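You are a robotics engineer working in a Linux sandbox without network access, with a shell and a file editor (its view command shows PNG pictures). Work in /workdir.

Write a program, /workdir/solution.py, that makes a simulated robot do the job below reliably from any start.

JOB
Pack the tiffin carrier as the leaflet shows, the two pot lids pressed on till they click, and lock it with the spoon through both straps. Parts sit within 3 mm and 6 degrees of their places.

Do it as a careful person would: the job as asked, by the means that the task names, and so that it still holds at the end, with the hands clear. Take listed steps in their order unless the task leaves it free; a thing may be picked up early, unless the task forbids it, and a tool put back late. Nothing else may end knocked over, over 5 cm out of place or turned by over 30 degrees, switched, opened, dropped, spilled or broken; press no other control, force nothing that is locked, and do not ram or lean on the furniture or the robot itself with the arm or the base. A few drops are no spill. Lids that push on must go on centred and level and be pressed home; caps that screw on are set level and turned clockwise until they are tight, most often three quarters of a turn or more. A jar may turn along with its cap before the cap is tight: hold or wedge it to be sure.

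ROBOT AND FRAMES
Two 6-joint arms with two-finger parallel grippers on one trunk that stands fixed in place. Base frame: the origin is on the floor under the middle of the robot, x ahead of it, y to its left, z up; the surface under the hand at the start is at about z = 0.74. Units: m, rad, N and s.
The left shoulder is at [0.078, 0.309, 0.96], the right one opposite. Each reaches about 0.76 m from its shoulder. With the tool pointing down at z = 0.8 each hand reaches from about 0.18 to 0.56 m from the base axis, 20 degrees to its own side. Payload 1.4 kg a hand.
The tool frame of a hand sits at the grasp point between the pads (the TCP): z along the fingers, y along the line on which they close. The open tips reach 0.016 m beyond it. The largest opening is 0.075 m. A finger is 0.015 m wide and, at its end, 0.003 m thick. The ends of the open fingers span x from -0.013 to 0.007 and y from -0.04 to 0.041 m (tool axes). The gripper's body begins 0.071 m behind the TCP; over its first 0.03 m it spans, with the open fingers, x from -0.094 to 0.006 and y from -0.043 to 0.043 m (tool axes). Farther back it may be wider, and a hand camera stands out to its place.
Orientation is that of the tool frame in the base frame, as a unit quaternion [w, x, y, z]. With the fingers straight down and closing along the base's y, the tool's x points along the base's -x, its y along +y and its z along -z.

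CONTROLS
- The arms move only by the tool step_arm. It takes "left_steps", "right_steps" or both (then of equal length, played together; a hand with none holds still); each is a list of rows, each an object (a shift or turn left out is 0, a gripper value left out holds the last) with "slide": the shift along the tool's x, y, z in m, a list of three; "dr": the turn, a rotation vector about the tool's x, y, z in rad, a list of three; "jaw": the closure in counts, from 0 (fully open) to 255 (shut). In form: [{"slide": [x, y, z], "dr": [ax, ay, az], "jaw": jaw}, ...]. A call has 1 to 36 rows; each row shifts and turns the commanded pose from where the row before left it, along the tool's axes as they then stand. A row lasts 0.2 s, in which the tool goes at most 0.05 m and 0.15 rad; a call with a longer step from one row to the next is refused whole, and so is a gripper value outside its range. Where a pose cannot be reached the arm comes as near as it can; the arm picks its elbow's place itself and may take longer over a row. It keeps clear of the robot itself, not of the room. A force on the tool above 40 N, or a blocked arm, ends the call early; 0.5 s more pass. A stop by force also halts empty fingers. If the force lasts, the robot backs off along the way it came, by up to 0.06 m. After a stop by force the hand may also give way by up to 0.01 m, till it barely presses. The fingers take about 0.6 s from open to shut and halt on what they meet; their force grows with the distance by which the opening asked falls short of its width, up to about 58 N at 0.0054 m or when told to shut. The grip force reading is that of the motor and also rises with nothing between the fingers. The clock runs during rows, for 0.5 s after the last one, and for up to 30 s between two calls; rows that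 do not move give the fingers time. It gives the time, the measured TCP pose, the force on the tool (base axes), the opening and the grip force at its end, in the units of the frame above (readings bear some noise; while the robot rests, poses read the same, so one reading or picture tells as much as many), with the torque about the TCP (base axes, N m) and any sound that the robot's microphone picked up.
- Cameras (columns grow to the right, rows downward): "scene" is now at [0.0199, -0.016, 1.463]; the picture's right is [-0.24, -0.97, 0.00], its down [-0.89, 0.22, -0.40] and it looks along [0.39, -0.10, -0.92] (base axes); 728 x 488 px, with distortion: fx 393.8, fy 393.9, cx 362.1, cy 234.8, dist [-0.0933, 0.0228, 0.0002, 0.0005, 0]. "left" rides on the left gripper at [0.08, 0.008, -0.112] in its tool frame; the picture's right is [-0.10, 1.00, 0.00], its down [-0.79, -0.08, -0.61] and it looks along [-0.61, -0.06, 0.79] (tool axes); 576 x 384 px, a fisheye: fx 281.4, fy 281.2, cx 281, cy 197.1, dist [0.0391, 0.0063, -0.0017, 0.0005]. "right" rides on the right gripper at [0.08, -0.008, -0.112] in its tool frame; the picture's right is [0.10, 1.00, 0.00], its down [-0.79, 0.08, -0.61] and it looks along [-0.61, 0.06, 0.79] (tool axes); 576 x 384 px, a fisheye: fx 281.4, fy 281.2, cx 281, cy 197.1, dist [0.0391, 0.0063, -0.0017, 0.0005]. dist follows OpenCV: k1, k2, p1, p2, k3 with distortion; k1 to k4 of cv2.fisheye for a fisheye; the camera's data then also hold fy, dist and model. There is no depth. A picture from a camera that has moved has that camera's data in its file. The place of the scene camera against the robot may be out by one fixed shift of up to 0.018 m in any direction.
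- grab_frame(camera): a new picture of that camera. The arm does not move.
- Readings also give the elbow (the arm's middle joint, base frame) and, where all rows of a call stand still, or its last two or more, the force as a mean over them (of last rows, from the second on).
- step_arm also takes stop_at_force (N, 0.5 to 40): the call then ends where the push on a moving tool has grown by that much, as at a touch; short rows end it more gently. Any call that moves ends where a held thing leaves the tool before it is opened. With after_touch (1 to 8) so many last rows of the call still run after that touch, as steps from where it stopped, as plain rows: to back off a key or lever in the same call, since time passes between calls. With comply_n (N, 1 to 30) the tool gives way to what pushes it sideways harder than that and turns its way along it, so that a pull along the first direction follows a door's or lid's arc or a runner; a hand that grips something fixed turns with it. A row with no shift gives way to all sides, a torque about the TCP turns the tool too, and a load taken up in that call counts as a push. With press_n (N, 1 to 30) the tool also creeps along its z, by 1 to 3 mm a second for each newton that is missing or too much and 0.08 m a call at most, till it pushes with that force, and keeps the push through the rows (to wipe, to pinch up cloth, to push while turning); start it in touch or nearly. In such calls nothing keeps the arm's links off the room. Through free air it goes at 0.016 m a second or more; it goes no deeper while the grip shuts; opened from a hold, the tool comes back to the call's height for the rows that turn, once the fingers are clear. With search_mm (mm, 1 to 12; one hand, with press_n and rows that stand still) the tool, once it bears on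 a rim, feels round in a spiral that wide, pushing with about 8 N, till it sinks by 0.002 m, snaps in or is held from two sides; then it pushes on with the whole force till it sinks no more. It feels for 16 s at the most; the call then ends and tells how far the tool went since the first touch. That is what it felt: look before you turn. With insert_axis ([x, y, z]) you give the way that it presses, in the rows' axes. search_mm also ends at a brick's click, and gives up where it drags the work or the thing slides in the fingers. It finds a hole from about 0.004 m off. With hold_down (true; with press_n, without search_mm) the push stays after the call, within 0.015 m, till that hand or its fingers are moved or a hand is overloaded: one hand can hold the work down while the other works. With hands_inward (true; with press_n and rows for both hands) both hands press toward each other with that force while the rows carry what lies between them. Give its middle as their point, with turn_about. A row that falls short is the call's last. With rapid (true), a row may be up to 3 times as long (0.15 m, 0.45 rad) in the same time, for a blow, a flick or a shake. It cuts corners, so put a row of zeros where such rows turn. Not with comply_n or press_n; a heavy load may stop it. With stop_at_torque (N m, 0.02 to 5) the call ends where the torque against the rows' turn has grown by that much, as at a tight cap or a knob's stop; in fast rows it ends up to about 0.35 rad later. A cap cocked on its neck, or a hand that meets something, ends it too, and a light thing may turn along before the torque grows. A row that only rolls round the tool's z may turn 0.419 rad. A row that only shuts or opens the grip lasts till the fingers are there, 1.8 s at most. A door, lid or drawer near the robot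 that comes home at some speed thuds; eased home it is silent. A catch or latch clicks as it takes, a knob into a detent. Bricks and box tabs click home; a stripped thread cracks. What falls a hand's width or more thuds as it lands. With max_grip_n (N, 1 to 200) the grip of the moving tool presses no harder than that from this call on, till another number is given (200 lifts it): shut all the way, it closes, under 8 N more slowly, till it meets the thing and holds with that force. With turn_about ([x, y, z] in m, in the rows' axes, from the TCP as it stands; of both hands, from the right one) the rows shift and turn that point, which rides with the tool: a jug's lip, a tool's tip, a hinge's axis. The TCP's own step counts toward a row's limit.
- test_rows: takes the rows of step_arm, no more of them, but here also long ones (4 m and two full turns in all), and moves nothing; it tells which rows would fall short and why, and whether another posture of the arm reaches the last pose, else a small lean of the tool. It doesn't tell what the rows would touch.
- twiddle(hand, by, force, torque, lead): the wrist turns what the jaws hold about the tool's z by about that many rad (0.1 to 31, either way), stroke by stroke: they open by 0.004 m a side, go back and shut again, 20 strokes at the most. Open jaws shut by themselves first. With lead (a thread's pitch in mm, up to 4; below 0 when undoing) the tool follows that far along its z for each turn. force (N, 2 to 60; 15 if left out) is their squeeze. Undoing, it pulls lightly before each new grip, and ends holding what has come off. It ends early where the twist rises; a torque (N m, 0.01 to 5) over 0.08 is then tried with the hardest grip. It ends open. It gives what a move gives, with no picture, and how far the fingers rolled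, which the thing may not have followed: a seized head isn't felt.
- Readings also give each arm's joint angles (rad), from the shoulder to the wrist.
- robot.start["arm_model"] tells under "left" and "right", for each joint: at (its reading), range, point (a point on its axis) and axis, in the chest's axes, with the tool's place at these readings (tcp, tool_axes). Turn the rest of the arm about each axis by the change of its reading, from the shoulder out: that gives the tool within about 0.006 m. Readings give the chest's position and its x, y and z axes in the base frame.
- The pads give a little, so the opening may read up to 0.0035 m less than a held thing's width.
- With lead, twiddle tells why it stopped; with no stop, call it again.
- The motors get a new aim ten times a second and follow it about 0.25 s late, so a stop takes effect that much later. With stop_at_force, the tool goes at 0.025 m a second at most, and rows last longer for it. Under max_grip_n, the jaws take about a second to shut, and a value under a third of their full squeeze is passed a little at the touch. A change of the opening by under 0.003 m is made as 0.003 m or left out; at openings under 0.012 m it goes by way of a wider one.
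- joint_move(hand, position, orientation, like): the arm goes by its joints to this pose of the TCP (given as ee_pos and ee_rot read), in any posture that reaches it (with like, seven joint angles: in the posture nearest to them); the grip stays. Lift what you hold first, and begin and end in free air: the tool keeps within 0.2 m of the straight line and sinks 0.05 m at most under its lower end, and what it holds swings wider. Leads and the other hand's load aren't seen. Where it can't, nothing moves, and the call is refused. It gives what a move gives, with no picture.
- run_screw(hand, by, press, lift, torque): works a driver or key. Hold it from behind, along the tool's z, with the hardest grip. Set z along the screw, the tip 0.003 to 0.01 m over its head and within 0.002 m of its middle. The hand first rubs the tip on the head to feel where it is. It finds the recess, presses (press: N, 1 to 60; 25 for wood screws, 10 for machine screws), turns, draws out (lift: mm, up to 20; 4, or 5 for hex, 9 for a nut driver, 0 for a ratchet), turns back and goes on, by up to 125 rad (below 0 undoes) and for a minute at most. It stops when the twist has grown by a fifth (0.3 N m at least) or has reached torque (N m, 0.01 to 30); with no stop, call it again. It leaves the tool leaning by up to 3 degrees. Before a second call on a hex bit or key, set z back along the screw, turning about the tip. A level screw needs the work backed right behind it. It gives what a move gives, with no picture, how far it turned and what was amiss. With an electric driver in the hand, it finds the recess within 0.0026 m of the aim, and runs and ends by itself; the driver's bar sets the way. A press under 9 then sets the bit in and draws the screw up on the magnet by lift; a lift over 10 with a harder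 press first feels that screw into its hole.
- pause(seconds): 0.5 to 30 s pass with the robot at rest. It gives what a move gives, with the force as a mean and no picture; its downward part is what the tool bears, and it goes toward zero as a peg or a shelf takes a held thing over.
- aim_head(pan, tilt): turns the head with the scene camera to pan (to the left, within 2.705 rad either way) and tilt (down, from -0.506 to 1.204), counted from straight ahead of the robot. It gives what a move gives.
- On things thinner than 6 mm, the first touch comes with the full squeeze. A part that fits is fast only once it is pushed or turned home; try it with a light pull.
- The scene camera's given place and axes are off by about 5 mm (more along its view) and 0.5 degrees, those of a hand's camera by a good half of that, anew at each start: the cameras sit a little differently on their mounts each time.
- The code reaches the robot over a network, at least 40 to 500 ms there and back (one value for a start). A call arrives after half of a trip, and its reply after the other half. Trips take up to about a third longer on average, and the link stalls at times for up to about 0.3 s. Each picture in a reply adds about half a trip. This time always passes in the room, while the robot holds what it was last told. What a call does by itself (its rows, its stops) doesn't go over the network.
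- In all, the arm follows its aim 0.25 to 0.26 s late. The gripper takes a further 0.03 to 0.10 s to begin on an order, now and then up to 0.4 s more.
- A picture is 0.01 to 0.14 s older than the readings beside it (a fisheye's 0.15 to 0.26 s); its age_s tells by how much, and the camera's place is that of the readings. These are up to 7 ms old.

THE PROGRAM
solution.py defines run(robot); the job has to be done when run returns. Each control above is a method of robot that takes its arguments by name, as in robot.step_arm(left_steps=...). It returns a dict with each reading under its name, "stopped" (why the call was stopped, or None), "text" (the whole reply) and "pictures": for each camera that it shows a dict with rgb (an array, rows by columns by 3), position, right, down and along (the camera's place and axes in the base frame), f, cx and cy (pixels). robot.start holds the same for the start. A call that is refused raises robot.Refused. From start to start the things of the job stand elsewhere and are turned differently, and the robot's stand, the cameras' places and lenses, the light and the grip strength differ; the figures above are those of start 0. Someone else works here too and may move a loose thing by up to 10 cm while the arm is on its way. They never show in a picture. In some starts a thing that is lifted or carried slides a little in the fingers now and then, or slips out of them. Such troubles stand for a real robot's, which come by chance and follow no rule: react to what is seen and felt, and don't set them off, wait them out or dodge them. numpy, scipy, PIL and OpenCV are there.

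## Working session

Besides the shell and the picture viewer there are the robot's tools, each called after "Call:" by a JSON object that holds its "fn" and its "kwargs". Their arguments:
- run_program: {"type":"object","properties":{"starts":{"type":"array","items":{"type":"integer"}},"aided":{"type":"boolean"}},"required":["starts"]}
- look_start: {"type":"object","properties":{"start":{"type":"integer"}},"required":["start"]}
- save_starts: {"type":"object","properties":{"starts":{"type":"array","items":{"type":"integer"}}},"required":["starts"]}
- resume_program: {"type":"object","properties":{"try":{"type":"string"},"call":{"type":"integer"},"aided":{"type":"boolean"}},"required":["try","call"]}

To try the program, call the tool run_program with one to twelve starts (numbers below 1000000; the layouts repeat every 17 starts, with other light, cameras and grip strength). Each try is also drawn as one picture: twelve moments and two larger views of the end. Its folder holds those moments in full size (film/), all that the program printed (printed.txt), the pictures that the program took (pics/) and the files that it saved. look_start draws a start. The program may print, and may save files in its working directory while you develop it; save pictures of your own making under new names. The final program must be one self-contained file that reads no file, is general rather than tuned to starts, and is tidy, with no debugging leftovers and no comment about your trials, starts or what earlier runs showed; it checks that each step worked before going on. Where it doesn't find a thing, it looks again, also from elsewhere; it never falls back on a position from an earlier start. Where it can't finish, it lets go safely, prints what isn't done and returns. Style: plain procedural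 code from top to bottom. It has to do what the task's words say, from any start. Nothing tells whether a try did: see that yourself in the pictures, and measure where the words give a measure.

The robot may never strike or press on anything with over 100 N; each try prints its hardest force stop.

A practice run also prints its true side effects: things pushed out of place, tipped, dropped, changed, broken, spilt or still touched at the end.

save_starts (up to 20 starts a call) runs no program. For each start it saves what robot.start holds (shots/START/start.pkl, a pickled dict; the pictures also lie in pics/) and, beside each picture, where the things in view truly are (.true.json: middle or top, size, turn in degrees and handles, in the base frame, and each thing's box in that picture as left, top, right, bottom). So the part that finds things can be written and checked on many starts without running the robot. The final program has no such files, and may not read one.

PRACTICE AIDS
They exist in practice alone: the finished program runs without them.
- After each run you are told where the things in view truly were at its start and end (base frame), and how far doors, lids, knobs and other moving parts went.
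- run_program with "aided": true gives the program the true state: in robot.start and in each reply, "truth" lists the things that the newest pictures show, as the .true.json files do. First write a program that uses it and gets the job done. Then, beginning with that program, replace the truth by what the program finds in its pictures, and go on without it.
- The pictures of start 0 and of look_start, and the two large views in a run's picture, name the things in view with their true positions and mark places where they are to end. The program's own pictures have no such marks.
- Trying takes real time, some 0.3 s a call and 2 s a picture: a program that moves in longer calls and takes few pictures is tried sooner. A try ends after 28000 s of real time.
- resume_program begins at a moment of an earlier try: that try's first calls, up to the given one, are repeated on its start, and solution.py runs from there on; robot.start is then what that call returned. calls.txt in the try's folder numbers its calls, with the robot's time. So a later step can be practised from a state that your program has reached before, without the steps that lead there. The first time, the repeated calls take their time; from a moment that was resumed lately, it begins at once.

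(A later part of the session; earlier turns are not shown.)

```bash
cd /workdir; cat src/p7_work.py
```

```text
# ---------------------------------------------------------------- the parts' ways into the carrier
# A stop on a part's way: the thing it is reckoned from, the place on that and the tolerance (mm).
# The last stop is where the part is to stay. Tiers and the top lid enter between the straps from
# the side, so that they cannot catch on the straps' tips.

def stop(reference, place, tolerance, degrees=1.0):
    turns = degrees * np.array([DEG, DEG, max(0.8 * DEG, 0.015 * tolerance[1])])
    return dict(reference=reference, pose=shift(*np.array(place) * MM), tolerance=np.r_[np.array(tolerance) * MM, turns])


def straight_down(reference, heights, y=0, short=1.8):
    """From a loose stop to a fine one just above an opening, and on into it."""
    tolerances = [(2.5, 2.5, 4), (0.8, 0.8, 1.5)] + [(2, 2, 3)] * (len(heights) - 3) + [(2, 2, short)]
    return [stop(reference, (0, y, z), tolerance) for z, tolerance in zip(heights, tolerances)]


def spoon_way():
    """Fine stops just before each strap, and steps all along so short that a blocked one cannot tip the carrier."""
    fine = {157: ((1.2, 0.9, 0.5), 0.6), 37: ((1.5, 1.2, 0.8), 0.7), 14: ((1, 4, 4), 2)}
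    return [stop('frame', (176, 0, 211), (3, 1.5, 1.5))] + [
        stop('frame', (x, 0, 208.5), *fine.get(x, ((4, 3, 3.5), 1.6))) for x in (157, 147, 135, 122, 104, 86, 66, 52, 37, 27, 14)]


def tier_way(below):
    z = 3.5 if below == 'frame' else 45
    return [stop('frame', (0, 58, 240), (8, 8, 8)), stop('frame', (0, 58, 200), (3, 6, 4)), stop('frame', (0, 24, 198.5), (1.5, 3, 1.5)),
            stop('frame', (0, 0, 198.5), (2.5, 2, 3)), stop('frame', (0, 0, 180), (3, 3, 5)),
            stop(below, (0, 0, z + 8.5), (0.7, 0.7, 2)), stop(below, (0, 0, z), (2, 2, 1.8))]


def inner_lid_way(tier):
    return [stop('frame', (0, 0, 238), (3, 3, 4))] + straight_down(tier, (0, 55, 44, 27.8))[1:]


WAYS = {'rice tier': tier_way('frame'), 'inner lid 1': inner_lid_way('rice tier'),
        'curry tier': tier_way('rice tier'), 'inner lid 2': inner_lid_way('curry tier'),
        'chapati tier': tier_way('curry tier'), 'inner lid 3': inner_lid_way('chapati tier'),
        'empty tier': tier_way('chapati tier'),
        'red pot': straight_down('empty tier', (68, 20, 8.8), 25.3), 'green pot': straight_down('empty tier', (68, 20, 8.8), -25.3),
        'red lid': straight_down('red pot', (66, 29.5, 19), short=3),
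        'green lid': straight_down('green pot', (66, 29.5, 19), short=3),
        'top lid': [stop('frame', (0, 55, 240), (8, 8, 8)), stop('frame', (0, 55, 204), (1.5, 6, 3)),
                    stop('empty tier', (0, 0, 55), (0.8, 0.8, 1.5)), stop('empty tier', (0, 0, 44.5), (2, 2, 2))],
        'handle': straight_down('frame', (245, 231, 220, 207)),
        'spoon': spoon_way()}


def rise_of(name):
    """How far above its grasp a hand comes and goes."""
    return max(60, SHAPES[name]['height'] - SHAPES[name]['hold'][2] + 25) * MM


def table_way(name, spot, yaw):
    """The way down onto a spot of the table."""
    T = shift(*spot) @ turn('z', yaw)
    drop = max(0, 10 - SHAPES[name]['hold'][2]) * MM
    return [dict(stop('table', (0, 0, 0), (4, 4, 4.5)), pose=shift(z=z) @ T) for z in (rise_of(name), drop)]


def poses_of(way):
    return np.array([pose_of(at['reference']) @ at['pose'] for at in way])


def like(name, T, near):
    """The likeness of a part's pose T whose heading is closest to that of the pose near."""
    angle = heading(inverse(T) @ near)
    return T @ turn('z', angle - wrap(angle, SHAPES[name]['period']) if 'period' in SHAPES[name] else angle)


def goal_at(name, at):
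    return like(name, poses_of([at])[0], pose_of(name))


def miss_at(name, at):
    """How far a part is off a stop: its shift and turn in the stop's axes."""
    goal = poses_of([at])[0]
    return to_six(inverse(goal) @ like(name, pose_of(name), goal))


def plan(name, way):
    """The next leg for a part: along its way or, where no grasp serves well, to a spot between."""
    picks = options(name, shift(z=np.array([rise_of(name), 0])) @ pose_of(name))
    puts = options(name, poses_of(way), HANDS if way[-1]['reference'] == 'table' else ('right',))
    best = dict(best_leg(picks, puts), way=way)
    total, between, DETOUR = best['cost'], [], 4 if name == 'spoon' else 1
    if total > DETOUR + picks['least'].min() + puts['least'].min():
        for spot in free_spots(name, HANDOVER, 10):
            for yaw in np.arange(0, SHAPES[name].get('period', 0.1) - 0.01, np.pi / 6):
                down = table_way(name, spot, yaw)
                middle = options(name, poses_of(down))
                between.append((DETOUR + pair_bounds(picks, middle).min() + pair_bounds(middle, puts).min(), middle, down))
    for bound, middle, down in sorted(between, key=lambda entry: entry[0])[:15]:
        if bound < total - 0.5:
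            second = best_leg(middle, puts, total - DETOUR)['cost']
            first = best_leg(picks, middle, total - DETOUR - second) if second < np.inf else dict(cost=np.inf)
            if DETOUR + first['cost'] + second < total:
                best, total = dict(first, way=down), DETOUR + first['cost'] + second
    if total == np.inf:
        raise Trouble(f'no hand can take the {name} to its place')
    return best


HANDOVER = (0.33, 0.0)

# ---------------------------------------------------------------- picking up and putting down

def weight_of(name):
    return (0, 0, -9.81 * SHAPES[name]['mass'])


def absent(fit):
    return fit is not None and fit['share'] < 0.4 and len(fit['edges']) > 20


def holding(hand, name):
    return arms[hand]['gap'] == 0 and abs(arms[hand]['width'] / MM - SHAPES[name]['thickness']) < 5 and arms[hand]['width'] > 1.2 * MM


def reach_for(robot, hand, name, grasp, rise, tolerance):
    """Brings the open hand to a height above its grasp on a part, looking and correcting in turn."""
    hold = shift(*(grasp @ PINCH)[:3, 3])
    slide(robot, hand, [shift(z=rise) @ pose_of(name) @ grasp])
    for _ in range(4):
        if absent(look(robot, hand).get(name)):
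            raise Trouble(f'the {name} is not where it was')
        if settle(robot, hand, inverse(grasp) @ hold, shift(z=rise) @ pose_of(name) @ hold, tolerance, 3):
            return
    if (np.abs(to_six(inverse(shift(z=rise) @ pose_of(name) @ hold) @ pose_of(hand) @ inverse(grasp) @ hold)) > 2 * tolerance).any():
        raise Trouble(f'the {hand} hand does not get to the {name}')


def pick(robot, hand, name, grasp):
    """Takes a part by a grasp (the tool's pose on the part) and lifts it."""
    shape = SHAPES[name]
    park(robot, OTHER[hand])
    go(robot, hand, readings_for(hand, shift(z=rise_of(name)) @ pose_of(name) @ grasp), opening(name))
    fit = look(robot, hand).get(name)
    if fit is not None and not fit['good']:
        raise Trouble(f'the {name} is not where it was')
    reach_for(robot, hand, name, grasp, rise_of(name) - 0.03, spread(2.5, 4, 2, 2))
    lowest = apply(pose_of(name) @ grasp, block_points((-6, 7), (-opening(name) / MM / 2, opening(name) / MM / 2), (16,)))[:, 2].min()
    reach_for(robot, hand, name, grasp, max(0, TABLE - lowest), spread(1.8, 1.4, 1.5, 1.5) * np.where(np.arange(6) == 1, 0.6 if name == 'spoon' else 1, 1))
    fingers(robot, hand, 0, max_grip_n=shape.get('grip', 200))
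    if not holding(hand, name):
        raise Trouble(f'the fingers missed the {name}')
    set_thing(name, hand, relative(name, hand), spread(2, 1.5, 1.5, 2))
    arms[hand]['load_at'] = apply(relative(name, hand), UP[None] * 0.3 * shape['height'] * MM)[0]
    look(robot, hand)
    slide(robot, hand, [shift(z=0.008) @ pose_of(hand)], load=weight_of(name))
    slide(robot, hand, [shift(z=0.055) @ pose_of(hand)])
    doubt(name, spread(1.5, 1.5, 2, 1.5))
    look(robot, hand)
    if not holding(hand, name):
        raise Trouble(f'the {name} has slipped out')


def tool_for(hand, name, T):
    """The tool's pose that brings the part in the hand to the pose T."""
    return T @ inverse(relative(name, hand))


def look_inside(robot, hand, way):
    """A look while a part may be touching the carrier and shifting it; the full carrier hardly moves."""
    if way is WAYS['spoon']:
        doubt('frame', spread(0.2, 0.03, 0.05, 0.1))
        return look(robot, OTHER[hand], 'scene', hand)
    if way[-1]['reference'] != 'table':
        doubt('frame', spread(0.6, 0.1, 0.2, 0.6))
    return look(robot, hand)


def loosen(hand, name):
    """Allows for a part having swung between the fingers."""
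    doubt(name, np.array([MM, 0, MM, 0, 1.5 * DEG, 0]), relative(hand, name) @ PINCH)


def watch(robot, hand, name, way):
    """Sends the other hand to look on from the side, since the spoon's tip is hidden from the hand that holds it."""
    postures = readings_for(hand, tool_for(hand, name, poses_of(way)[[0, 5, -1]]))
    line = apply(pose_of('frame'), block_points((-60, 0, 60, 120, 180), (0,), (213,)))
    head_view = balls(np.linspace(line, room['head'], 20).reshape(-1, 3), -0.01)
    others = np.vstack([surroundings(), head_view] + [arm_balls(hand, q) for q in postures])
    go(robot, OTHER[hand], vantage(OTHER[hand], line[2], heading(pose_of('frame')), others))
    loosen(hand, name)


def strap_tips():
    return apply(pose_of('frame'), block_points((-60, 60), (0,), (215,)))


def step_toward(hand, name, goal, tolerance):
    """The joint step that brings the leading point of the part in the hand to where it is at the pose goal."""
    nose = shift(SHAPES[name].get('nose', 0) * MM)
    tolerance = tolerance if 'period' in SHAPES[name] else np.r_[tolerance[:5], 0.3]
    return best_step(hand, inverse(pose_of(hand)) @ like(name, pose_of(name), goal) @ nose, goal @ nose, tolerance)


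def align(robot, hand, name, way, at):
    """Nudges and looks in turn till the part in the hand is at a stop."""
    for _ in range(4):
        for count in range(4):
            step = step_toward(hand, name, poses_of([at])[0], at['tolerance'])
            if not step.any():
                break
            nudge(robot, hand, step)
        if count == 0:
            return
        look_inside(robot, hand, way)
        if way[-1]['reference'] != 'table' and np.linalg.norm(strap_tips() - room['tips'], axis=1).max() > 0.007:
            raise Trouble('the carrier is being pushed')


def advance(robot, hand, name, way, start, end, last):
    """Goes from one stop to the next, if near by the joints that keep the line best; tells whether the part got there."""
    for beyond in (0.002 * (last and name != 'spoon'), 0.003):
        a, b = poses_of([start, end])
        line = unit((inverse(b) @ a)[:3, 3])
        goal, turns = b @ shift(*-beyond * line), np.array([1, 0.8, 0.6] if name == 'spoon' else [1.5, 1.5, 1.2]) * DEG
        if np.linalg.norm(goal[:3, 3] - pose_of(name)[:3, 3]) > 0.026:
            slide(robot, hand, [tool_for(hand, name, like(name, goal, pose_of(name)))])
        else:
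            nudge(robot, hand, step_toward(hand, name, goal, np.r_[(0.5 + 2 * line ** 2) * MM, turns]), free=False)
        if name == 'spoon' and miss_at(name, end)[:3] @ line > 0.006:
            note('step', name, end)
            return False
        look_inside(robot, hand, way)
        note('step', name, end)
        if not holding(hand, name):
            raise Trouble(f'the {name} has slipped out')
        if miss_at(name, end)[:3] @ line < max(end['tolerance'][:3] @ line ** 2, 0 if last else 0.004):
            return True
    return False


TAPS = 1.3 * np.array([(0, 0), (0, 1), (0, -1), (1, 0), (-1, 0), (0, 2), (1.4, -1.4), (1.4, 1.4), (-1.4, 1.4), (-1.4, -1.4), (0, 0)])


def follow(robot, hand, name, way):
    """Leads a part from stop to stop; where it is held up, it goes back and tries a little to the side."""
    offset = np.zeros(3)
    for index in range(len(way) - 1):
        a, b = poses_of(way[index:index + 2])
        across = np.delete(np.eye(3), np.argmax(np.abs(inverse(b) @ a)[:3, 3]), 0)
        for aside in offset + TAPS * MM @ across:
            start, end = [dict(at, pose=at['pose'] @ shift(*aside)) for at in way[index:index + 2]]
            align(robot, hand, name, way, start)
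            note('aligned', name, way[index])
            if index == len(way) - 2 or name == 'spoon' and index in (1, 9):
                checkpoint(robot, name + ' hover')
            if advance(robot, hand, name, way, start, end, index == len(way) - 2):
                offset = aside
                break
            note('BLOCKED', name, end)
            slide(robot, hand, [shift(*(poses_of([start])[0] - pose_of(name))[:3, 3]) @ pose_of(hand)])
            loosen(hand, name)
            doubt('frame', spread(0.5, 0, 0, 0.3))
            look_inside(robot, hand, way)
        else:
            raise Trouble(f'the {name} does not go in')
    if way is WAYS['spoon']:
        align(robot, hand, name, way, end)


def put(robot, hand, name, way, end):
    """Takes the part in the hand along its way; end is the likeness in which it is to arrive."""
    go(robot, hand, readings_for(hand, tool_for(hand, name, like(name, poses_of(way)[0], end))))
    if way is WAYS['spoon']:
        watch(robot, hand, name, way)
    verdict = look_inside(robot, hand, way)
    if way[-1]['reference'] != 'table' and not any(verdict[part]['good'] for part in verdict if part == 'frame' or packed(part)):
        raise Trouble('the carrier is not where it was')
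    room['tips'], arms[hand]['clicked'] = strap_tips(), False
    try:
        follow(robot, hand, name, way)
        if 'pot' in way[-1]['reference']:
            press(robot, hand, name, way)
    except Trouble:
        back_out(robot, hand, name, way)
        raise


def press(robot, hand, name, way):
    """Presses a pot's lid harder and harder, till it clicks."""
    for force in (8, 14, 19, 24, 29, 34):
        if not arms[hand]['clicked']:
            drive(robot, hand, arms[hand]['q'][None], 0.02, (0, 0, force))
            note(f'press {force}', name, way[-1])
    drive(robot, hand, arms[hand]['q'][None], load=(0, 0, 0))
    if not arms[hand]['clicked']:
        raise Trouble(f'the {name} does not click')


def back_out(robot, hand, name, way):
    """Goes back along a way to its first stop, without turning the hand."""
    places, here = poses_of(way)[:, :3, 3], pose_of(name)[:3, 3]
    passed = np.argmin(rod_distance(here[None], places[:-1], places[1:]))
    slide(robot, hand, [shift(*place - here) @ pose_of(hand) for place in places[passed::-1]], 0.04)


def let_go(robot, hand, name, way):
    at = way[-1]
    if np.abs(arms[hand]['load']).max() > 1.5:
        drive(robot, hand, arms[hand]['q'][None], load=(0, 0, 0))
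    arms[hand]['load'] = np.zeros(3)
    fingers(robot, hand, opening(name))
    set_thing(name, at['reference'], like(name, relative(name, at['reference']), at['pose']), spread(1.5, 1.5, 1.2, 1.5))
    above = max(rise_of(name), -np.diff(poses_of(way)[[0, -1], 2, 3])[0])
    for up in (0.025, above - 0.025):
        slide(robot, hand, [shift(z=up) @ pose_of(hand)], 0.08)
        look_inside(robot, hand, way)
        note('left', name, at)
    for flat in ('frame', name):
        if things[flat]['carrier'] == 'table':
            lay_flat(flat)


def carry(robot, name, way):
    """Takes a part along a way or, where it has to change grasps, to a spot between."""
    leg = plan(name, way)
    hand = leg['hand']
    print('=====', name, hand, round(leg['cost'], 1), 'lean %.0f' % (tilt(leg['grasp'] @ DOWN) / DEG), leg['grasp'][:3, 3] / MM,
          leg['way'][-1]['reference'], leg['end'][:2, 3] / MM)
    set_turned(name, inverse(pose_of(name)) @ leg['start'])
    pick(robot, hand, name, leg['grasp'])
    print('  in hand', to_six(leg['grasp'] @ relative(name, hand)) * (1e3, 1e3, 1e3, 57, 57, 57), arms[hand]['width'])
    put(robot, hand, name, leg['way'], leg['end'])
    let_go(robot, hand, name, leg['way'])


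# ---------------------------------------------------------------- after a mishap

def set_aside(robot, hand, name):
    """Stands the part in the hand on a free spot of the table."""
    grasp, best = inverse(relative(name, hand)), (np.inf, None, None)
    for spot in free_spots(name, pose_of(name)[:2, 3], 12):
        for yaw in np.arange(0, SHAPES[name].get('period', 0.1) - 0.01, np.pi / 6):
            way = table_way(name, spot, yaw)
            cost, end = full_cost(options(name, poses_of(way), (hand,), grasp), (HANDS.index(hand), 0))
            best = min(best, (cost, way, end), key=lambda entry: entry[0])
    if best[1] is None:
        raise Trouble(f'no room to set the {name} down')
    put(robot, hand, name, *best[1:])
    let_go(robot, hand, name, best[1])


def recover(robot, name):
    """Frees the hands and finds the part again."""
    for hand in SIDE:
        held = things[name]['carrier'] == hand and holding(hand, name)
        if not held and arms[hand]['gap'] == 0:
            arms[hand]['load'] = np.zeros(3)
            fingers(robot, hand, opening(name))
        if travel(arms[hand]['q'], PARKED) > 0.03:
            slide(robot, hand, [shift(z=0.05) @ pose_of(hand)])
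        if held:
            inspect(robot, 'scene')
            set_aside(robot, hand, name)
    if things[name]['carrier'] in SIDE:
        set_thing(name, 'table', shift(*pose_of(name)[:2, 3]) @ turn('z', heading(pose_of(name))), standing(name, 8, 8))
    for hand in SIDE:
        park(robot, hand)
    inspect(robot, 'scene')


# ---------------------------------------------------------------- the job

def packed(name):
    return name in things and things[name]['carrier'] in SHAPES


def siting():
    """The next errand for standing the frame where the right hand works best: straps nearly in line with that arm."""
    out = pose_of('frame')[:2, 3] - SHOULDER['right'][:2, 3]
    skew = wrap(np.arctan2(out[1], out[0]) - 168 * DEG - heading(pose_of('frame')), np.pi)
    reach, angle = grid(np.arange(0.335, 0.4, 0.005), np.arange(0, 56, 1) * DEG)
    spots = SHOULDER['right'][:2, 3] + reach[:, None] * np.c_[np.cos(angle), np.sin(angle)]
    fixed = (cdist(spots, room['clutter'][:, :2]) - room['clutter'][:, 3]).min(1) - 0.062
    nearest = np.argmin(np.linalg.norm(spots - pose_of('frame')[:2, 3], axis=1))
    if abs(skew) < 8 * DEG and np.linalg.norm(spots[nearest] - pose_of('frame')[:2, 3]) < 0.012 and fixed[nearest] > 0.07:
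        if np.cos(np.arctan2(out[1], out[0]) - heading(pose_of('frame'))) > 0:
            set_turned('frame', turn('z', np.pi))
        return None
    gaps = {name: cdist(spots, apply(pose_of(name), SHAPES[name]['points'])[:, :2]).min(1) - 0.062 for name in things if name != 'frame'}
    costs = ((reach - 0.36) / 0.035) ** 2 + (angle - 0.5) ** 2 + 30 * np.maximum(0, 1 - fixed / 0.1)
    for name, gap in gaps.items():
        costs += np.where(gap < 0.012, 30 if name == 'spoon' else 2.5, np.maximum(0, 1.5 - gap / 0.016))
    best = np.argmin(costs)
    for name, gap in gaps.items():
        if gap[best] < 0.012:
            T = pose_of(name)
            return name, table_way(name, free_spots(name, T[:2, 3], 1, [(*spots[best], TABLE, 0.075)])[0], heading(T))
    return 'frame', table_way('frame', spots[best], angle[best] - 168 * DEG)


def next_errand():
    """The next part to be moved, and its way; parts that later ones hide are no longer looked for."""
    done = list(itertools.takewhile(packed, WAYS))
    for i, name in enumerate(done):
        things[name]['covered'] = any(later in TIERS + ('top lid',) for later in done[i + 1:])
    name = list(WAYS)[len(done)]
    return (None if done else siting()) or (name, WAYS[name])


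def pack(robot):
    mishaps = 0
    while not packed('spoon'):
        checkpoint(robot, 'errand')
        inspect(robot, 'scene')
        find_missing(robot)
        name, way = next_errand()
        try:
            carry(robot, name, way)
        except Trouble as trouble:
            print(f'Mishap with the {name}: {trouble}.')
            mishaps += 1
            if mishaps > 7:
                raise
            recover(robot, name)


def note(*a):
    pass


def checkpoint(*a):
    pass
```

```bash
cd /workdir; cat src/p1_math.py src/p2_models.py
```

```text
"""Pack a tiffin carrier with two soft arms.

The leaflet's order: frame, rice tier, inner lid, curry tier, inner lid, chapati tier, inner lid,
empty tier, two pots, their lids, top lid, handle, spoon.

One Kalman filter holds the pose of every part and the errors of the arms and cameras; each picture
updates it by fitting the parts' outlines. Grasps and paths are searched against a model of the
hands. Poses are 4x4 matrices in metres; the shapes of parts and hands are given in millimetres.
"""
import itertools

import cv2
import numpy as np
from scipy.ndimage import binary_erosion
from scipy.sparse.csgraph import dijkstra
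from scipy.spatial import ConvexHull
from scipy.spatial.distance import cdist
from scipy.spatial.transform import Rotation

MM = 0.001
DEG = np.pi / 180
TABLE = 0.74
HANDS = ('left', 'right')
SIDE = {'left': 1, 'right': -1}
OTHER = {'left': 'right', 'right': 'left'}
rng = np.random.default_rng(0)


class Trouble(Exception):
    """A step that did not work out."""


# ---------------------------------------------------------------- poses

def shift(x=0.0, y=0.0, z=0.0):
    x, y, z = np.broadcast_arrays(x, y, z)
    T = np.zeros(x.shape + (4, 4)) + np.eye(4)
    T[..., 0, 3], T[..., 1, 3], T[..., 2, 3] = x, y, z
    return T


def turn(axis, angle):
    i, j = {'x': (1, 2), 'y': (2, 0), 'z': (0, 1)}[axis]
    T = np.zeros(np.shape(angle) + (4, 4)) + np.eye(4)
    T[..., i, i] = T[..., j, j] = np.cos(angle)
    T[..., j, i] = np.sin(angle)
    T[..., i, j] = -np.sin(angle)
    return T


def inverse(T):
    out = np.zeros_like(T)
    out[..., :3, :3] = np.swapaxes(T[..., :3, :3], -1, -2)
    out[..., :3, 3] = -(out[..., :3, :3] @ T[..., :3, 3:])[..., 0]
    out[..., 3, 3] = 1
    return out


def apply(T, points):
    return points @ np.swapaxes(T[..., :3, :3], -1, -2) + T[..., None, :3, 3]


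def to_pose(six):
    T = shift(*six[:3])
    T[:3, :3] = cv2.Rodrigues(np.array(six[3:], float))[0]
    return T


def to_six(T):
    return np.concatenate([T[..., :3, 3], Rotation.from_matrix(T[..., :3, :3]).as_rotvec()], -1)


def adjoint(T):
    """Carries a small motion (shift, turn) from the axes of T to the axes that T is given in."""
    A = np.zeros((6, 6))
    A[:3, :3] = A[3:, 3:] = T[:3, :3]
    A[:3, 3:] = np.cross(T[:3, 3], T[:3, :3].T).T
    return A


def heading(T):
    return np.arctan2(T[..., 1, 0], T[..., 0, 0])


def tilt(T):
    return np.arccos(np.clip(T[..., 2, 2], -1, 1))


def upright(T):
    return shift(*T[:3, 3]) @ turn('z', heading(T))


def wrap(angle, period=2 * np.pi):
    return (angle + period / 2) % period - period / 2


def unit(v):
    return v / (np.linalg.norm(v, axis=-1, keepdims=True) + 1e-12)


def spread(sideways, up, tilt_deg, yaw_deg):
    return np.array([sideways * MM, sideways * MM, up * MM, tilt_deg * DEG, tilt_deg * DEG, yaw_deg * DEG])


def grid(*axes):
    return [g.ravel() for g in np.meshgrid(*axes, indexing='ij')]


# ---------------------------------------------------------------- the arms' geometry

DOWN = np.diag([-1.0, 1.0, -1.0, 1.0])
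SHOULDER = {hand: shift(0.06, 0.3 * side, 0.96) for hand, side in SIDE.items()}
UPPER, FORE, CRANK, WRIST = 0.264, np.hypot(0.245, 0.06), np.arctan2(0.06, 0.245), 0.074
TOOL = shift(-0.044, 0, -0.1663) @ DOWN
PINCH = shift(z=0.009)
MOUNT = {'left': to_pose([0.08, 0.008, -0.112, -0.4967, -0.5478, 1.6014]),
         'right': to_pose([0.08, -0.008, -0.112, -0.5337, -0.4841, 1.4151])}
LOWEST = np.array([-2.0, -1.2, CRANK + 0.1, -1.535, 0.035, -2.059])
HIGHEST = np.array([2.0, 2.05, 3.05, 1.535, 3.106, 2.059])
LINK_MASSES = [(1, 1.3, (0, 0, 0.132)), (2, 1.0, (0.13, 0, 0.05)), (3, 0.45, (0, 0, -0.05)),
               (4, 0.35, (0, 0, -0.03)), (5, 0.75, (-0.02, 0, -0.08))]


def links(hand, q):
    """The frames of the six joints and of the tool, for one or many sets of joint angles."""
    side, square = SIDE[hand], np.pi / 2
    q = np.moveaxis(q, -1, 0)
    steps = [SHOULDER[hand] @ turn('z', -side * q[0]),
             shift(0.02) @ turn('y', q[1]),
             shift(z=UPPER) @ turn('y', q[2] - square),
             shift(0.245, 0, 0.06) @ turn('y', q[3] - square),
             shift(z=-WRIST) @ turn('x', side * (q[4] - square)),
             turn('z', side * q[5]), TOOL]
    return list(itertools.accumulate(steps, np.matmul))


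def joint_twists(hand, frames):
    """The motion (shift at the origin, turn) that each joint gives the tool, one row a joint."""
    signs = np.array([-SIDE[hand], 1, 1, 1, SIDE[hand], SIDE[hand]])[:, None]
    axes = signs * np.stack([F[..., :3, i] for F, i in zip(frames, (2, 1, 1, 1, 0, 2))], -2)
    points = np.stack([F[..., :3, 3] for F in frames[:6]], -2)
    return np.concatenate([np.cross(points, axes), axes], -1)


def torques(twists, point, force):
    wrench = np.concatenate([np.broadcast_to(force, point.shape), np.cross(point, force)], -1)
    return (twists @ wrench[..., None])[..., 0]


def own_weight(frames, twists):
    total = 0
    for link, mass, middle in LINK_MASSES:
        point = apply(frames[link], np.array([middle]))[..., 0, :]
        total = total + torques(twists, point, (0, 0, -9.81 * mass)) * (np.arange(6) <= link)
    return total


def joints_for(hand, T):
    """Joint angles that give the tool's pose; out of reach, the elbow is left straight."""
    side = SIDE[hand]
    wrist = inverse(SHOULDER[hand]) @ T @ inverse(TOOL)
    swing = np.arctan2(wrist[..., 1, 3], wrist[..., 0, 3])
    local = turn('z', -swing) @ wrist
    along = -local[..., :3, 2]
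    aside = np.arcsin(np.clip(along[..., 1], -1, 1))
    pitch = np.arctan2(along[..., 0], along[..., 2]) % (2 * np.pi)
    out = local[..., 0, 3] - 0.02 - WRIST * np.sin(pitch)
    up = local[..., 2, 3] - WRIST * np.cos(pitch)
    bend = np.arccos(np.clip((out ** 2 + up ** 2 - UPPER ** 2 - FORE ** 2) / (2 * UPPER * FORE), -1, 1))
    lift = np.arctan2(out, up) - np.arctan2(FORE * np.sin(bend), UPPER + FORE * np.cos(bend))
    roll = heading(turn('x', -aside) @ turn('y', np.pi - pitch) @ local)
    return np.stack([-side * swing, lift, bend + CRANK, pitch - lift - bend - CRANK,
                     np.pi / 2 + side * aside, side * roll], -1)


def joint_room(q):
    return np.minimum(q - LOWEST, HIGHEST - q).min(-1)


def pointing(yaw, lean):
    """The tool leaning from straight down toward the heading yaw, its closing line level."""
    return turn('z', yaw) @ turn('y', -lean) @ DOWN


# ---------------------------------------------------------------- shapes
# An outline is a list of edge samples, one row each: place, tangent, normal of the face that it
# bounds, the way out of that face, the colour (r, g, b) by which the face exceeds what lies beyond
# it (zeros: unknown), whether it shows only as a silhouette, whether it has to be there, and the
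# pixels by which blur moves it outward.

STEEL, DARK, ANY = (1, 0, 0), (-0.45, -0.55, -0.7), (0, 0, 0)
RED, GREEN = (1.4, -1.0, -0.2), (-0.4, 1.7, -1.1)
STEEL_HUE = (0.4, 0.19)
UP = np.array([0.0, 0.0, 1.0])


def edge(place, tangent, face, outward, colour, silhouette=False, needed=True, blur=0.0):
    columns = [np.broadcast_to(c, place.shape) for c in (place * MM, tangent, face, outward, colour)]
    return np.hstack(columns + [np.tile([silhouette, needed, blur], (len(place), 1))])


def spokes(count):
    angle = (np.arange(count) + 0.5) * 2 * np.pi / count
    return np.c_[np.cos(angle), np.sin(angle), 0 * angle]


def circle_edge(radius, z, colour, y=0, hole=False, **flags):
    out = spokes(int(np.clip(2 * radius, 20, 80)))
    return edge(out * radius + (0, y, z), np.cross(UP, out), UP, -out if hole else out, colour, **flags)


def foot_edge(radius, z, colour, **flags):
    out = spokes(int(np.clip(2 * radius, 20, 80)))
    return edge(out * radius + (0, 0, z), np.cross(UP, out), out, -UP, colour, **flags)


def flank_edges(radius, heights, colour, **flags):
    """The two sides of an upright cylinder, wherever it is seen from."""
    out = np.repeat(spokes(36), len(heights), 0)
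    place = out * radius + np.tile(heights, 36)[:, None] * UP
    before, after = apply(turn('z', -5 * DEG), out), apply(turn('z', 5 * DEG), out)
    return np.vstack([edge(place, UP, a, b, colour, True, **flags) for a, b in ((before, after), (after, before))])


def line_edge(start, end, count, face, outward, colour, **flags):
    start, end = np.array(start, float), np.array(end, float)
    place = start + (np.arange(count)[:, None] + 0.5) / count * (end - start)
    return edge(place, unit(end - start), face, unit(np.array(outward, float)), colour, **flags)


def polygon_edges(corners, z, colour, gap, **flags):
    """A level face: corners counter-clockwise for its outline, clockwise for a hole in it."""
    parts = []
    for a, b in zip(corners, corners[1:]):
        count = max(1, round(np.hypot(b[0] - a[0], b[1] - a[1]) / gap))
        parts.append(line_edge((*a, z), (*b, z), count, UP, (b[1] - a[1], a[0] - b[0], 0), colour, **flags))
    return np.vstack(parts)


def plate_edges(top, thickness):
    """The silhouette of a plate with the given top face, before a background of any brightness."""
    top = top.copy()
    top[:, 12:16] = 0, 0, 0, 1
    foot = moved(top, shift(z=-thickness * MM))
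    foot[:, 6:9], foot[:, 9:12] = top[:, 9:12], -UP
    return np.vstack([top, foot])


def moved(edges, T):
    out = edges.copy()
    out[:, :3] = apply(T, edges[:, :3])
    out[:, 3:12] = (edges[:, 3:12].reshape(-1, 3) @ T[:3, :3].T).reshape(-1, 9)
    return out


def both_ends(edges):
    return np.vstack([edges, moved(edges, turn('z', np.pi))])


def both_sides(edges):
    return np.vstack([edges, moved(edges, np.diag([1.0, -1.0, 1.0, 1.0]))])


def ring_points(radius, heights, gap=9):
    out = spokes(max(8, int(2 * np.pi * radius / gap)))
    return np.vstack([out * radius + (0, 0, z) for z in heights]) * MM


def block_points(xs, ys, zs):
    return np.column_stack(grid(xs, ys, zs)) * MM


def disc_points(radii, z):
    return np.vstack([ring_points(radius, (z,), 6) for radius in radii])


def tier_shape(hue, empty=False):
    lug = polygon_edges([(57.5, 9.85), (65.9, 9.85), (65.9, 12.3), (57.5, 12.3)], 48, STEEL, 1.7, needed=False, blur=0.5)
    return dict(edges=[circle_edge(55.75, 50.7, STEEL, blur=0.73), both_ends(both_sides(lug)),
                       foot_edge(56.1, 5, ANY, needed=False)],
                walls=[(55, 2, 50)], discs=[(55, 3 if empty else 30)], radius=67, height=51,
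                points=[ring_points(56, (51, 28), 7), block_points((-65, 65), (-11, 11), (47,))], girth=60,
                hold=(0, 55.2, 42), around=range(-60, 61, 12), facings=(0, 180), thickness=2, spare=9,
                mass=0.15 if empty else 0.3, period=np.pi, patch=disc_points((8, 16, 24, 32), 30), hue=hue)


def frame_shape():
    strap = []
    for x, face in ((62, (1, 0, 0)), (59, (-1, 0, 0))):
        side = line_edge((x, 8, 15), (x, 8, 218), 24, face, (0, 1, 0), ANY, silhouette=True, needed=False)
        flat = line_edge((x, 8, 15), (x, 8, 218), 24, (0, 1, 0), face, ANY, silhouette=True, needed=False)
        bevel = line_edge((x, 8, 220), (x, 2.5, 228), 3, face, (0, 0.82, 0.57), ANY, silhouette=True, needed=False)
        slot = [line_edge((x, 5.5, 211), (x, 5.5, 215.5), 2, face, (0, -1, 0), ANY, needed=False),
                line_edge((x, 0, 216), (x, 5, 216), 2, face, -UP, ANY, needed=False)]
        strap += [both_ends(both_sides(part)) for part in (side, flat, bevel, *slot)]
    heights = np.r_[np.arange(12, 222, 11), 225]
    return dict(edges=[circle_edge(61.8, 3.3, STEEL, blur=0.23)] + strap, discs=[(56, 8)], radius=62, height=228,
                boxes=[((59.3, -7.5, 3), (61.7, 7.5, 221)), ((-61.7, -7.5, 3), (-59.3, 7.5, 221))],
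                points=[ring_points(60, (6,)), block_points((-60.5, 60.5), (-8, 8), heights)],
                girth=62, hold=(60.5, 0, 185), facings=(90, -90), thickness=3, spare=9, mass=0.25, period=np.pi,
                patch=disc_points((20, 40), 3))


def inner_lid_shape():
    return dict(edges=[circle_edge(52.2, 2.4, STEEL, blur=-0.15), circle_edge(8.9, 13.1, DARK, silhouette=True, blur=-0.35),
                       flank_edges(8.9, (5, 8.5, 12), DARK, blur=-0.15), foot_edge(9.1, 2, DARK, blur=-0.1)],
                walls=[(7.3, 2, 14.5)], discs=[(51, 1.5), (7.3, 14.5)], radius=52, height=15,
                points=[ring_points(50, (2,), 20), ring_points(8, (14,))],
                girth=52, hold=(0, 0, 12), thickness=18, spare=8, mass=0.04, patch=disc_points((30, 42), 2))


def top_lid_shape():
    return dict(edges=[circle_edge(56.1, 8.7, STEEL, blur=0.1), circle_edge(19.2, 20.3, ANY, needed=False),
                       flank_edges(19.2, (13, 17), ANY, needed=False)],
                walls=[(18.8, 9, 20.5)], discs=[(56, 8), (18.8, 20.5)], radius=57, height=21,
                points=[ring_points(56, (9,), 15), ring_points(19.5, (21,))],
                girth=57, hold=(0, 0, 18.5), thickness=38, spare=7, mass=0.08, patch=disc_points((35, 45), 9))


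def cup_shape(radius, height, edges, hue, hold, mass):
    return dict(edges=edges, walls=[(radius - 0.7, 0.5, height - 0.5)], discs=[(radius - 0.7, height - 0.5)],
                radius=radius, height=height, points=[ring_points(radius, (height,), 7), block_points([0], [0], [height])],
                girth=radius, hold=(0, 0, hold), thickness=2 * radius, spare=5, mass=mass, grip=32,
                patch=disc_points((6, 12), height), hue=hue)


def pot_shape(colour, hue):
    """The glossy wall mirrors what is around it; only the rim has the pot's colour for sure."""
    rim = circle_edge(20.3, 26, colour)
    edges = [circle_edge(20.3, 26, colour, silhouette=True), foot_edge(20.3, 26, colour, needed=False),
             flank_edges(19.95, range(4, 25, 4), colour, needed=False)]
    return dict(cup_shape(20.3, 26, edges, hue, 22, 0.035), aloft=np.vstack([rim, moved(rim, turn('z', np.pi / 40))]))


def pot_lid_shape(colour, hue):
    edges = [circle_edge(22.6, 11, colour, silhouette=True), flank_edges(22.7, (2, 5.5, 9), colour, needed=False),
             foot_edge(22.6, 0, colour, needed=False), foot_edge(22.7, 10.8, colour, needed=False)]
    return cup_shape(22.8, 11, edges, hue, 10, 0.006)


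def handle_shape():
    lying = shift(z=41 * MM) @ turn('y', np.pi / 2)
    plate = polygon_edges([(0, -15), (69, -15), (69, 15), (0, 15)], 3.4, STEEL, 5, blur=0.1)
    slot = polygon_edges([(57.7, -9), (57.7, 9), (63.2, 9), (63.2, -9), (57.7, -9)], 3.3, STEEL, 5, needed=False)
    bar = [moved(flank_edges(7.5, np.linspace(-30, 30, 9), DARK, needed=False), lying),
           both_ends(moved(circle_edge(7.5, 35, DARK, silhouette=True, needed=False), lying))]
    return dict(edges=[both_ends(plate), both_ends(slot), *bar],
                aloft=np.vstack([both_ends(plate_edges(plate, 3.2)), both_ends(slot * (np.arange(18) != 12)), *bar]),
                boxes=[((-68, -14, 0.5), (68, 14, 2.3)), ((-34, -6, 35), (34, 6, 47))], radius=71, height=49,
                points=[block_points(np.linspace(-69, 69, 11), (-15, 15), (3,)),
                        block_points(np.linspace(-35, 35, 7), (-5, 5), (47,))],
                girth=18, hold=(0, 0, 39), rolls=range(-24, 25, 12), thickness=15, spare=8, mass=0.08, period=np.pi, sure=0.68,
                patch=block_points((-52, -48, -44, 44, 48, 52), (-10, -5, 0, 5, 10), (3,)))


def spoon_shape():
    angle = np.linspace(-160, 160, 25) * DEG
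    bowl = list(zip(71.5 + 21 * np.cos(angle), 14 * np.sin(angle)))
    shaft = [(50, 4), (-85, 4), (-92.5, 2), (-92.5, -2), (-85, -4), (50, -4)]
    bowl, shaft = polygon_edges(bowl, 6, STEEL, 5, blur=0.1), polygon_edges(shaft, 6, STEEL, 4, blur=0.3)
    return dict(edges=[bowl, shaft], aloft=np.vstack([bowl * (np.arange(18) != 12), plate_edges(shaft, 2.5)]),
                boxes=[((-90, -3, 4), (55, 3, 5.3)), ((57, -9, 3), (86, 9, 5.3))], radius=93, height=6,
                points=[block_points(np.linspace(-92, 92, 15), (0,), (6,)), block_points((71,), (-14, 14), (6,))],
                girth=14, hold=(71.5, 0, 2), facings=(0, 180), rolls=range(-8, 9, 4), thickness=28, spare=7, mass=0.025, period=2 * np.pi,
                creep=np.array([0.3 * MM, 0.05 * MM, 0.3 * MM, 0.3 * DEG, 0.6 * DEG, 0.08 * DEG]),
                raised=10, unsteady=spread(0, 5, 1.2, 0), nose=-90, sure=0.8, patch=block_points(range(60, 85, 4), (-6, -3, 0, 3, 6), (6,)))


def finger_edges(hand):
    """The outline of the open fingers, as the hand's own camera sees it."""
    outer_path = [(7, 11), (7, -11), (7, -16), (7, -34), (7, -51), (7, -54), (7, -60)]
    inner_path = [(-9, 12), (-14, 7), (-20, 0), (-34, -15), (-48, -26)]
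    parts = []
    for side, (outer, inner, tip) in zip((SIDE[hand], -SIDE[hand]), FINGER_OUTLINE):
        for path, ys, outward in ((outer_path, outer, side), (inner_path, inner, -side)):
            corners = [np.array((x, side * y, z)) for (x, z), y in zip(path, ys)]
            parts += [line_edge(a, b, int(abs(a[2] - b[2]) / 3), (1, 0, 0), (0, outward, 0), DARK)
                      for a, b in zip(corners, corners[1:])]
        parts.append(line_edge((5, side * 39, tip), (5, side * 37.5, tip), 2, (1, 0, 0), UP, DARK))
    return np.vstack(parts)


FINGER_OUTLINE = [((40.4, 44.2, 45.7, 53.4, 60.2, 60.3, 60.4), (37.9, 38.0, 38.0, 39.0, 40.4), 16.3),
                  ((40.3, 44.2, 45.8, 53.4, 60.5, 62.0, 62.2), (38.1, 38.1, 38.2, 39.3, 41.1), 16.3)]
TIERS = ('rice tier', 'curry tier', 'chapati tier', 'empty tier')
INNER_LIDS = ('inner lid 1', 'inner lid 2', 'inner lid 3')
SHAPES = {'frame': frame_shape(), 'top lid': top_lid_shape(), 'handle': handle_shape(), 'spoon': spoon_shape(),
          'red pot': pot_shape(RED, (1.42, 0.38)), 'green pot': pot_shape(GREEN, (0.71, 0.84)),
          'red lid': pot_lid_shape(RED, (1.52, 0.23)), 'green lid': pot_lid_shape(GREEN, (0.35, 0.72)),
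          'rice tier': tier_shape((0.58, 0.3)), 'curry tier': tier_shape((1.9, 1.33)),
          'chapati tier': tier_shape((1.1, 0.66)), 'empty tier': tier_shape(STEEL_HUE, empty=True),
          **{name: inner_lid_shape() for name in INNER_LIDS}}
SHAPES = {name: dict(shape, edges=np.vstack(shape['edges']), points=np.vstack(shape['points']))
          for name, shape in SHAPES.items()}


def convex(corners):
    """A convex piece: its bounding planes, and points along its edges."""
    corners = np.array(corners, float)
    planes = np.unique(ConvexHull(corners).equations.round(6), axis=0)
    between = np.array([a + (b - a) * f for a, b in itertools.combinations(corners, 2) for f in (0.33, 0.67)])
    return dict(planes=planes, corners=corners, outline=np.vstack([corners, between]))


def finger_pieces(side):
    sections = [(16, -6, 2.5), (-12, -31, 7), (-30, -53, 15), (-45, -92, 22), (-68, -96, 27)]
    return [convex([(x * MM, side * y * MM, z * MM) for z, back, thick in pair for x in (back, 7) for y in (0, thick)])
            for pair in zip(sections, sections[1:])]


FINGERS = {side: finger_pieces(side) for side in (1, -1)}
PALM = convex(block_points((-96, 7), (-43, 43), (-84, -60)))


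def hand_pieces(width):
    """The convex pieces of a gripper, each with its shift along the closing line."""
    return [(PALM, 0.0)] + [(piece, side * width / 2) for side in FINGERS for piece in FINGERS[side]]


def arm_rods(hand, frames):
    """The rest of an arm as rods with round ends: their starts, their ends and their radii."""
    eye = 8 * SIDE[hand]
    rods = [(1, (0, 0, 0), (0, 0, 264), 45), (2, (0, 0, 0), (40, 0, 55), 45), (2, (40, 0, 55), (245, 0, 60), 38),
            (3, (0, 0, 0), (62, 0, -74), 36), (3, (45, 0, -74), (68, 0, -74), 41),
            (6, (-44, 0, -90), (-44, 0, -180), 30), (6, (-82, 0, -88), (-60, 0, -88), 19),
            (6, (-15, 0, -118), (80, eye, -118), 5), (6, (87, eye, -118), (88, eye, -118), 18)]
    ends = np.stack([apply(frames[link], np.array([a, b]) * MM) for link, a, b, _ in rods], -3)
    return ends[..., 0, :], ends[..., 1, :], np.array([rod[3] for rod in rods]) * MM
```

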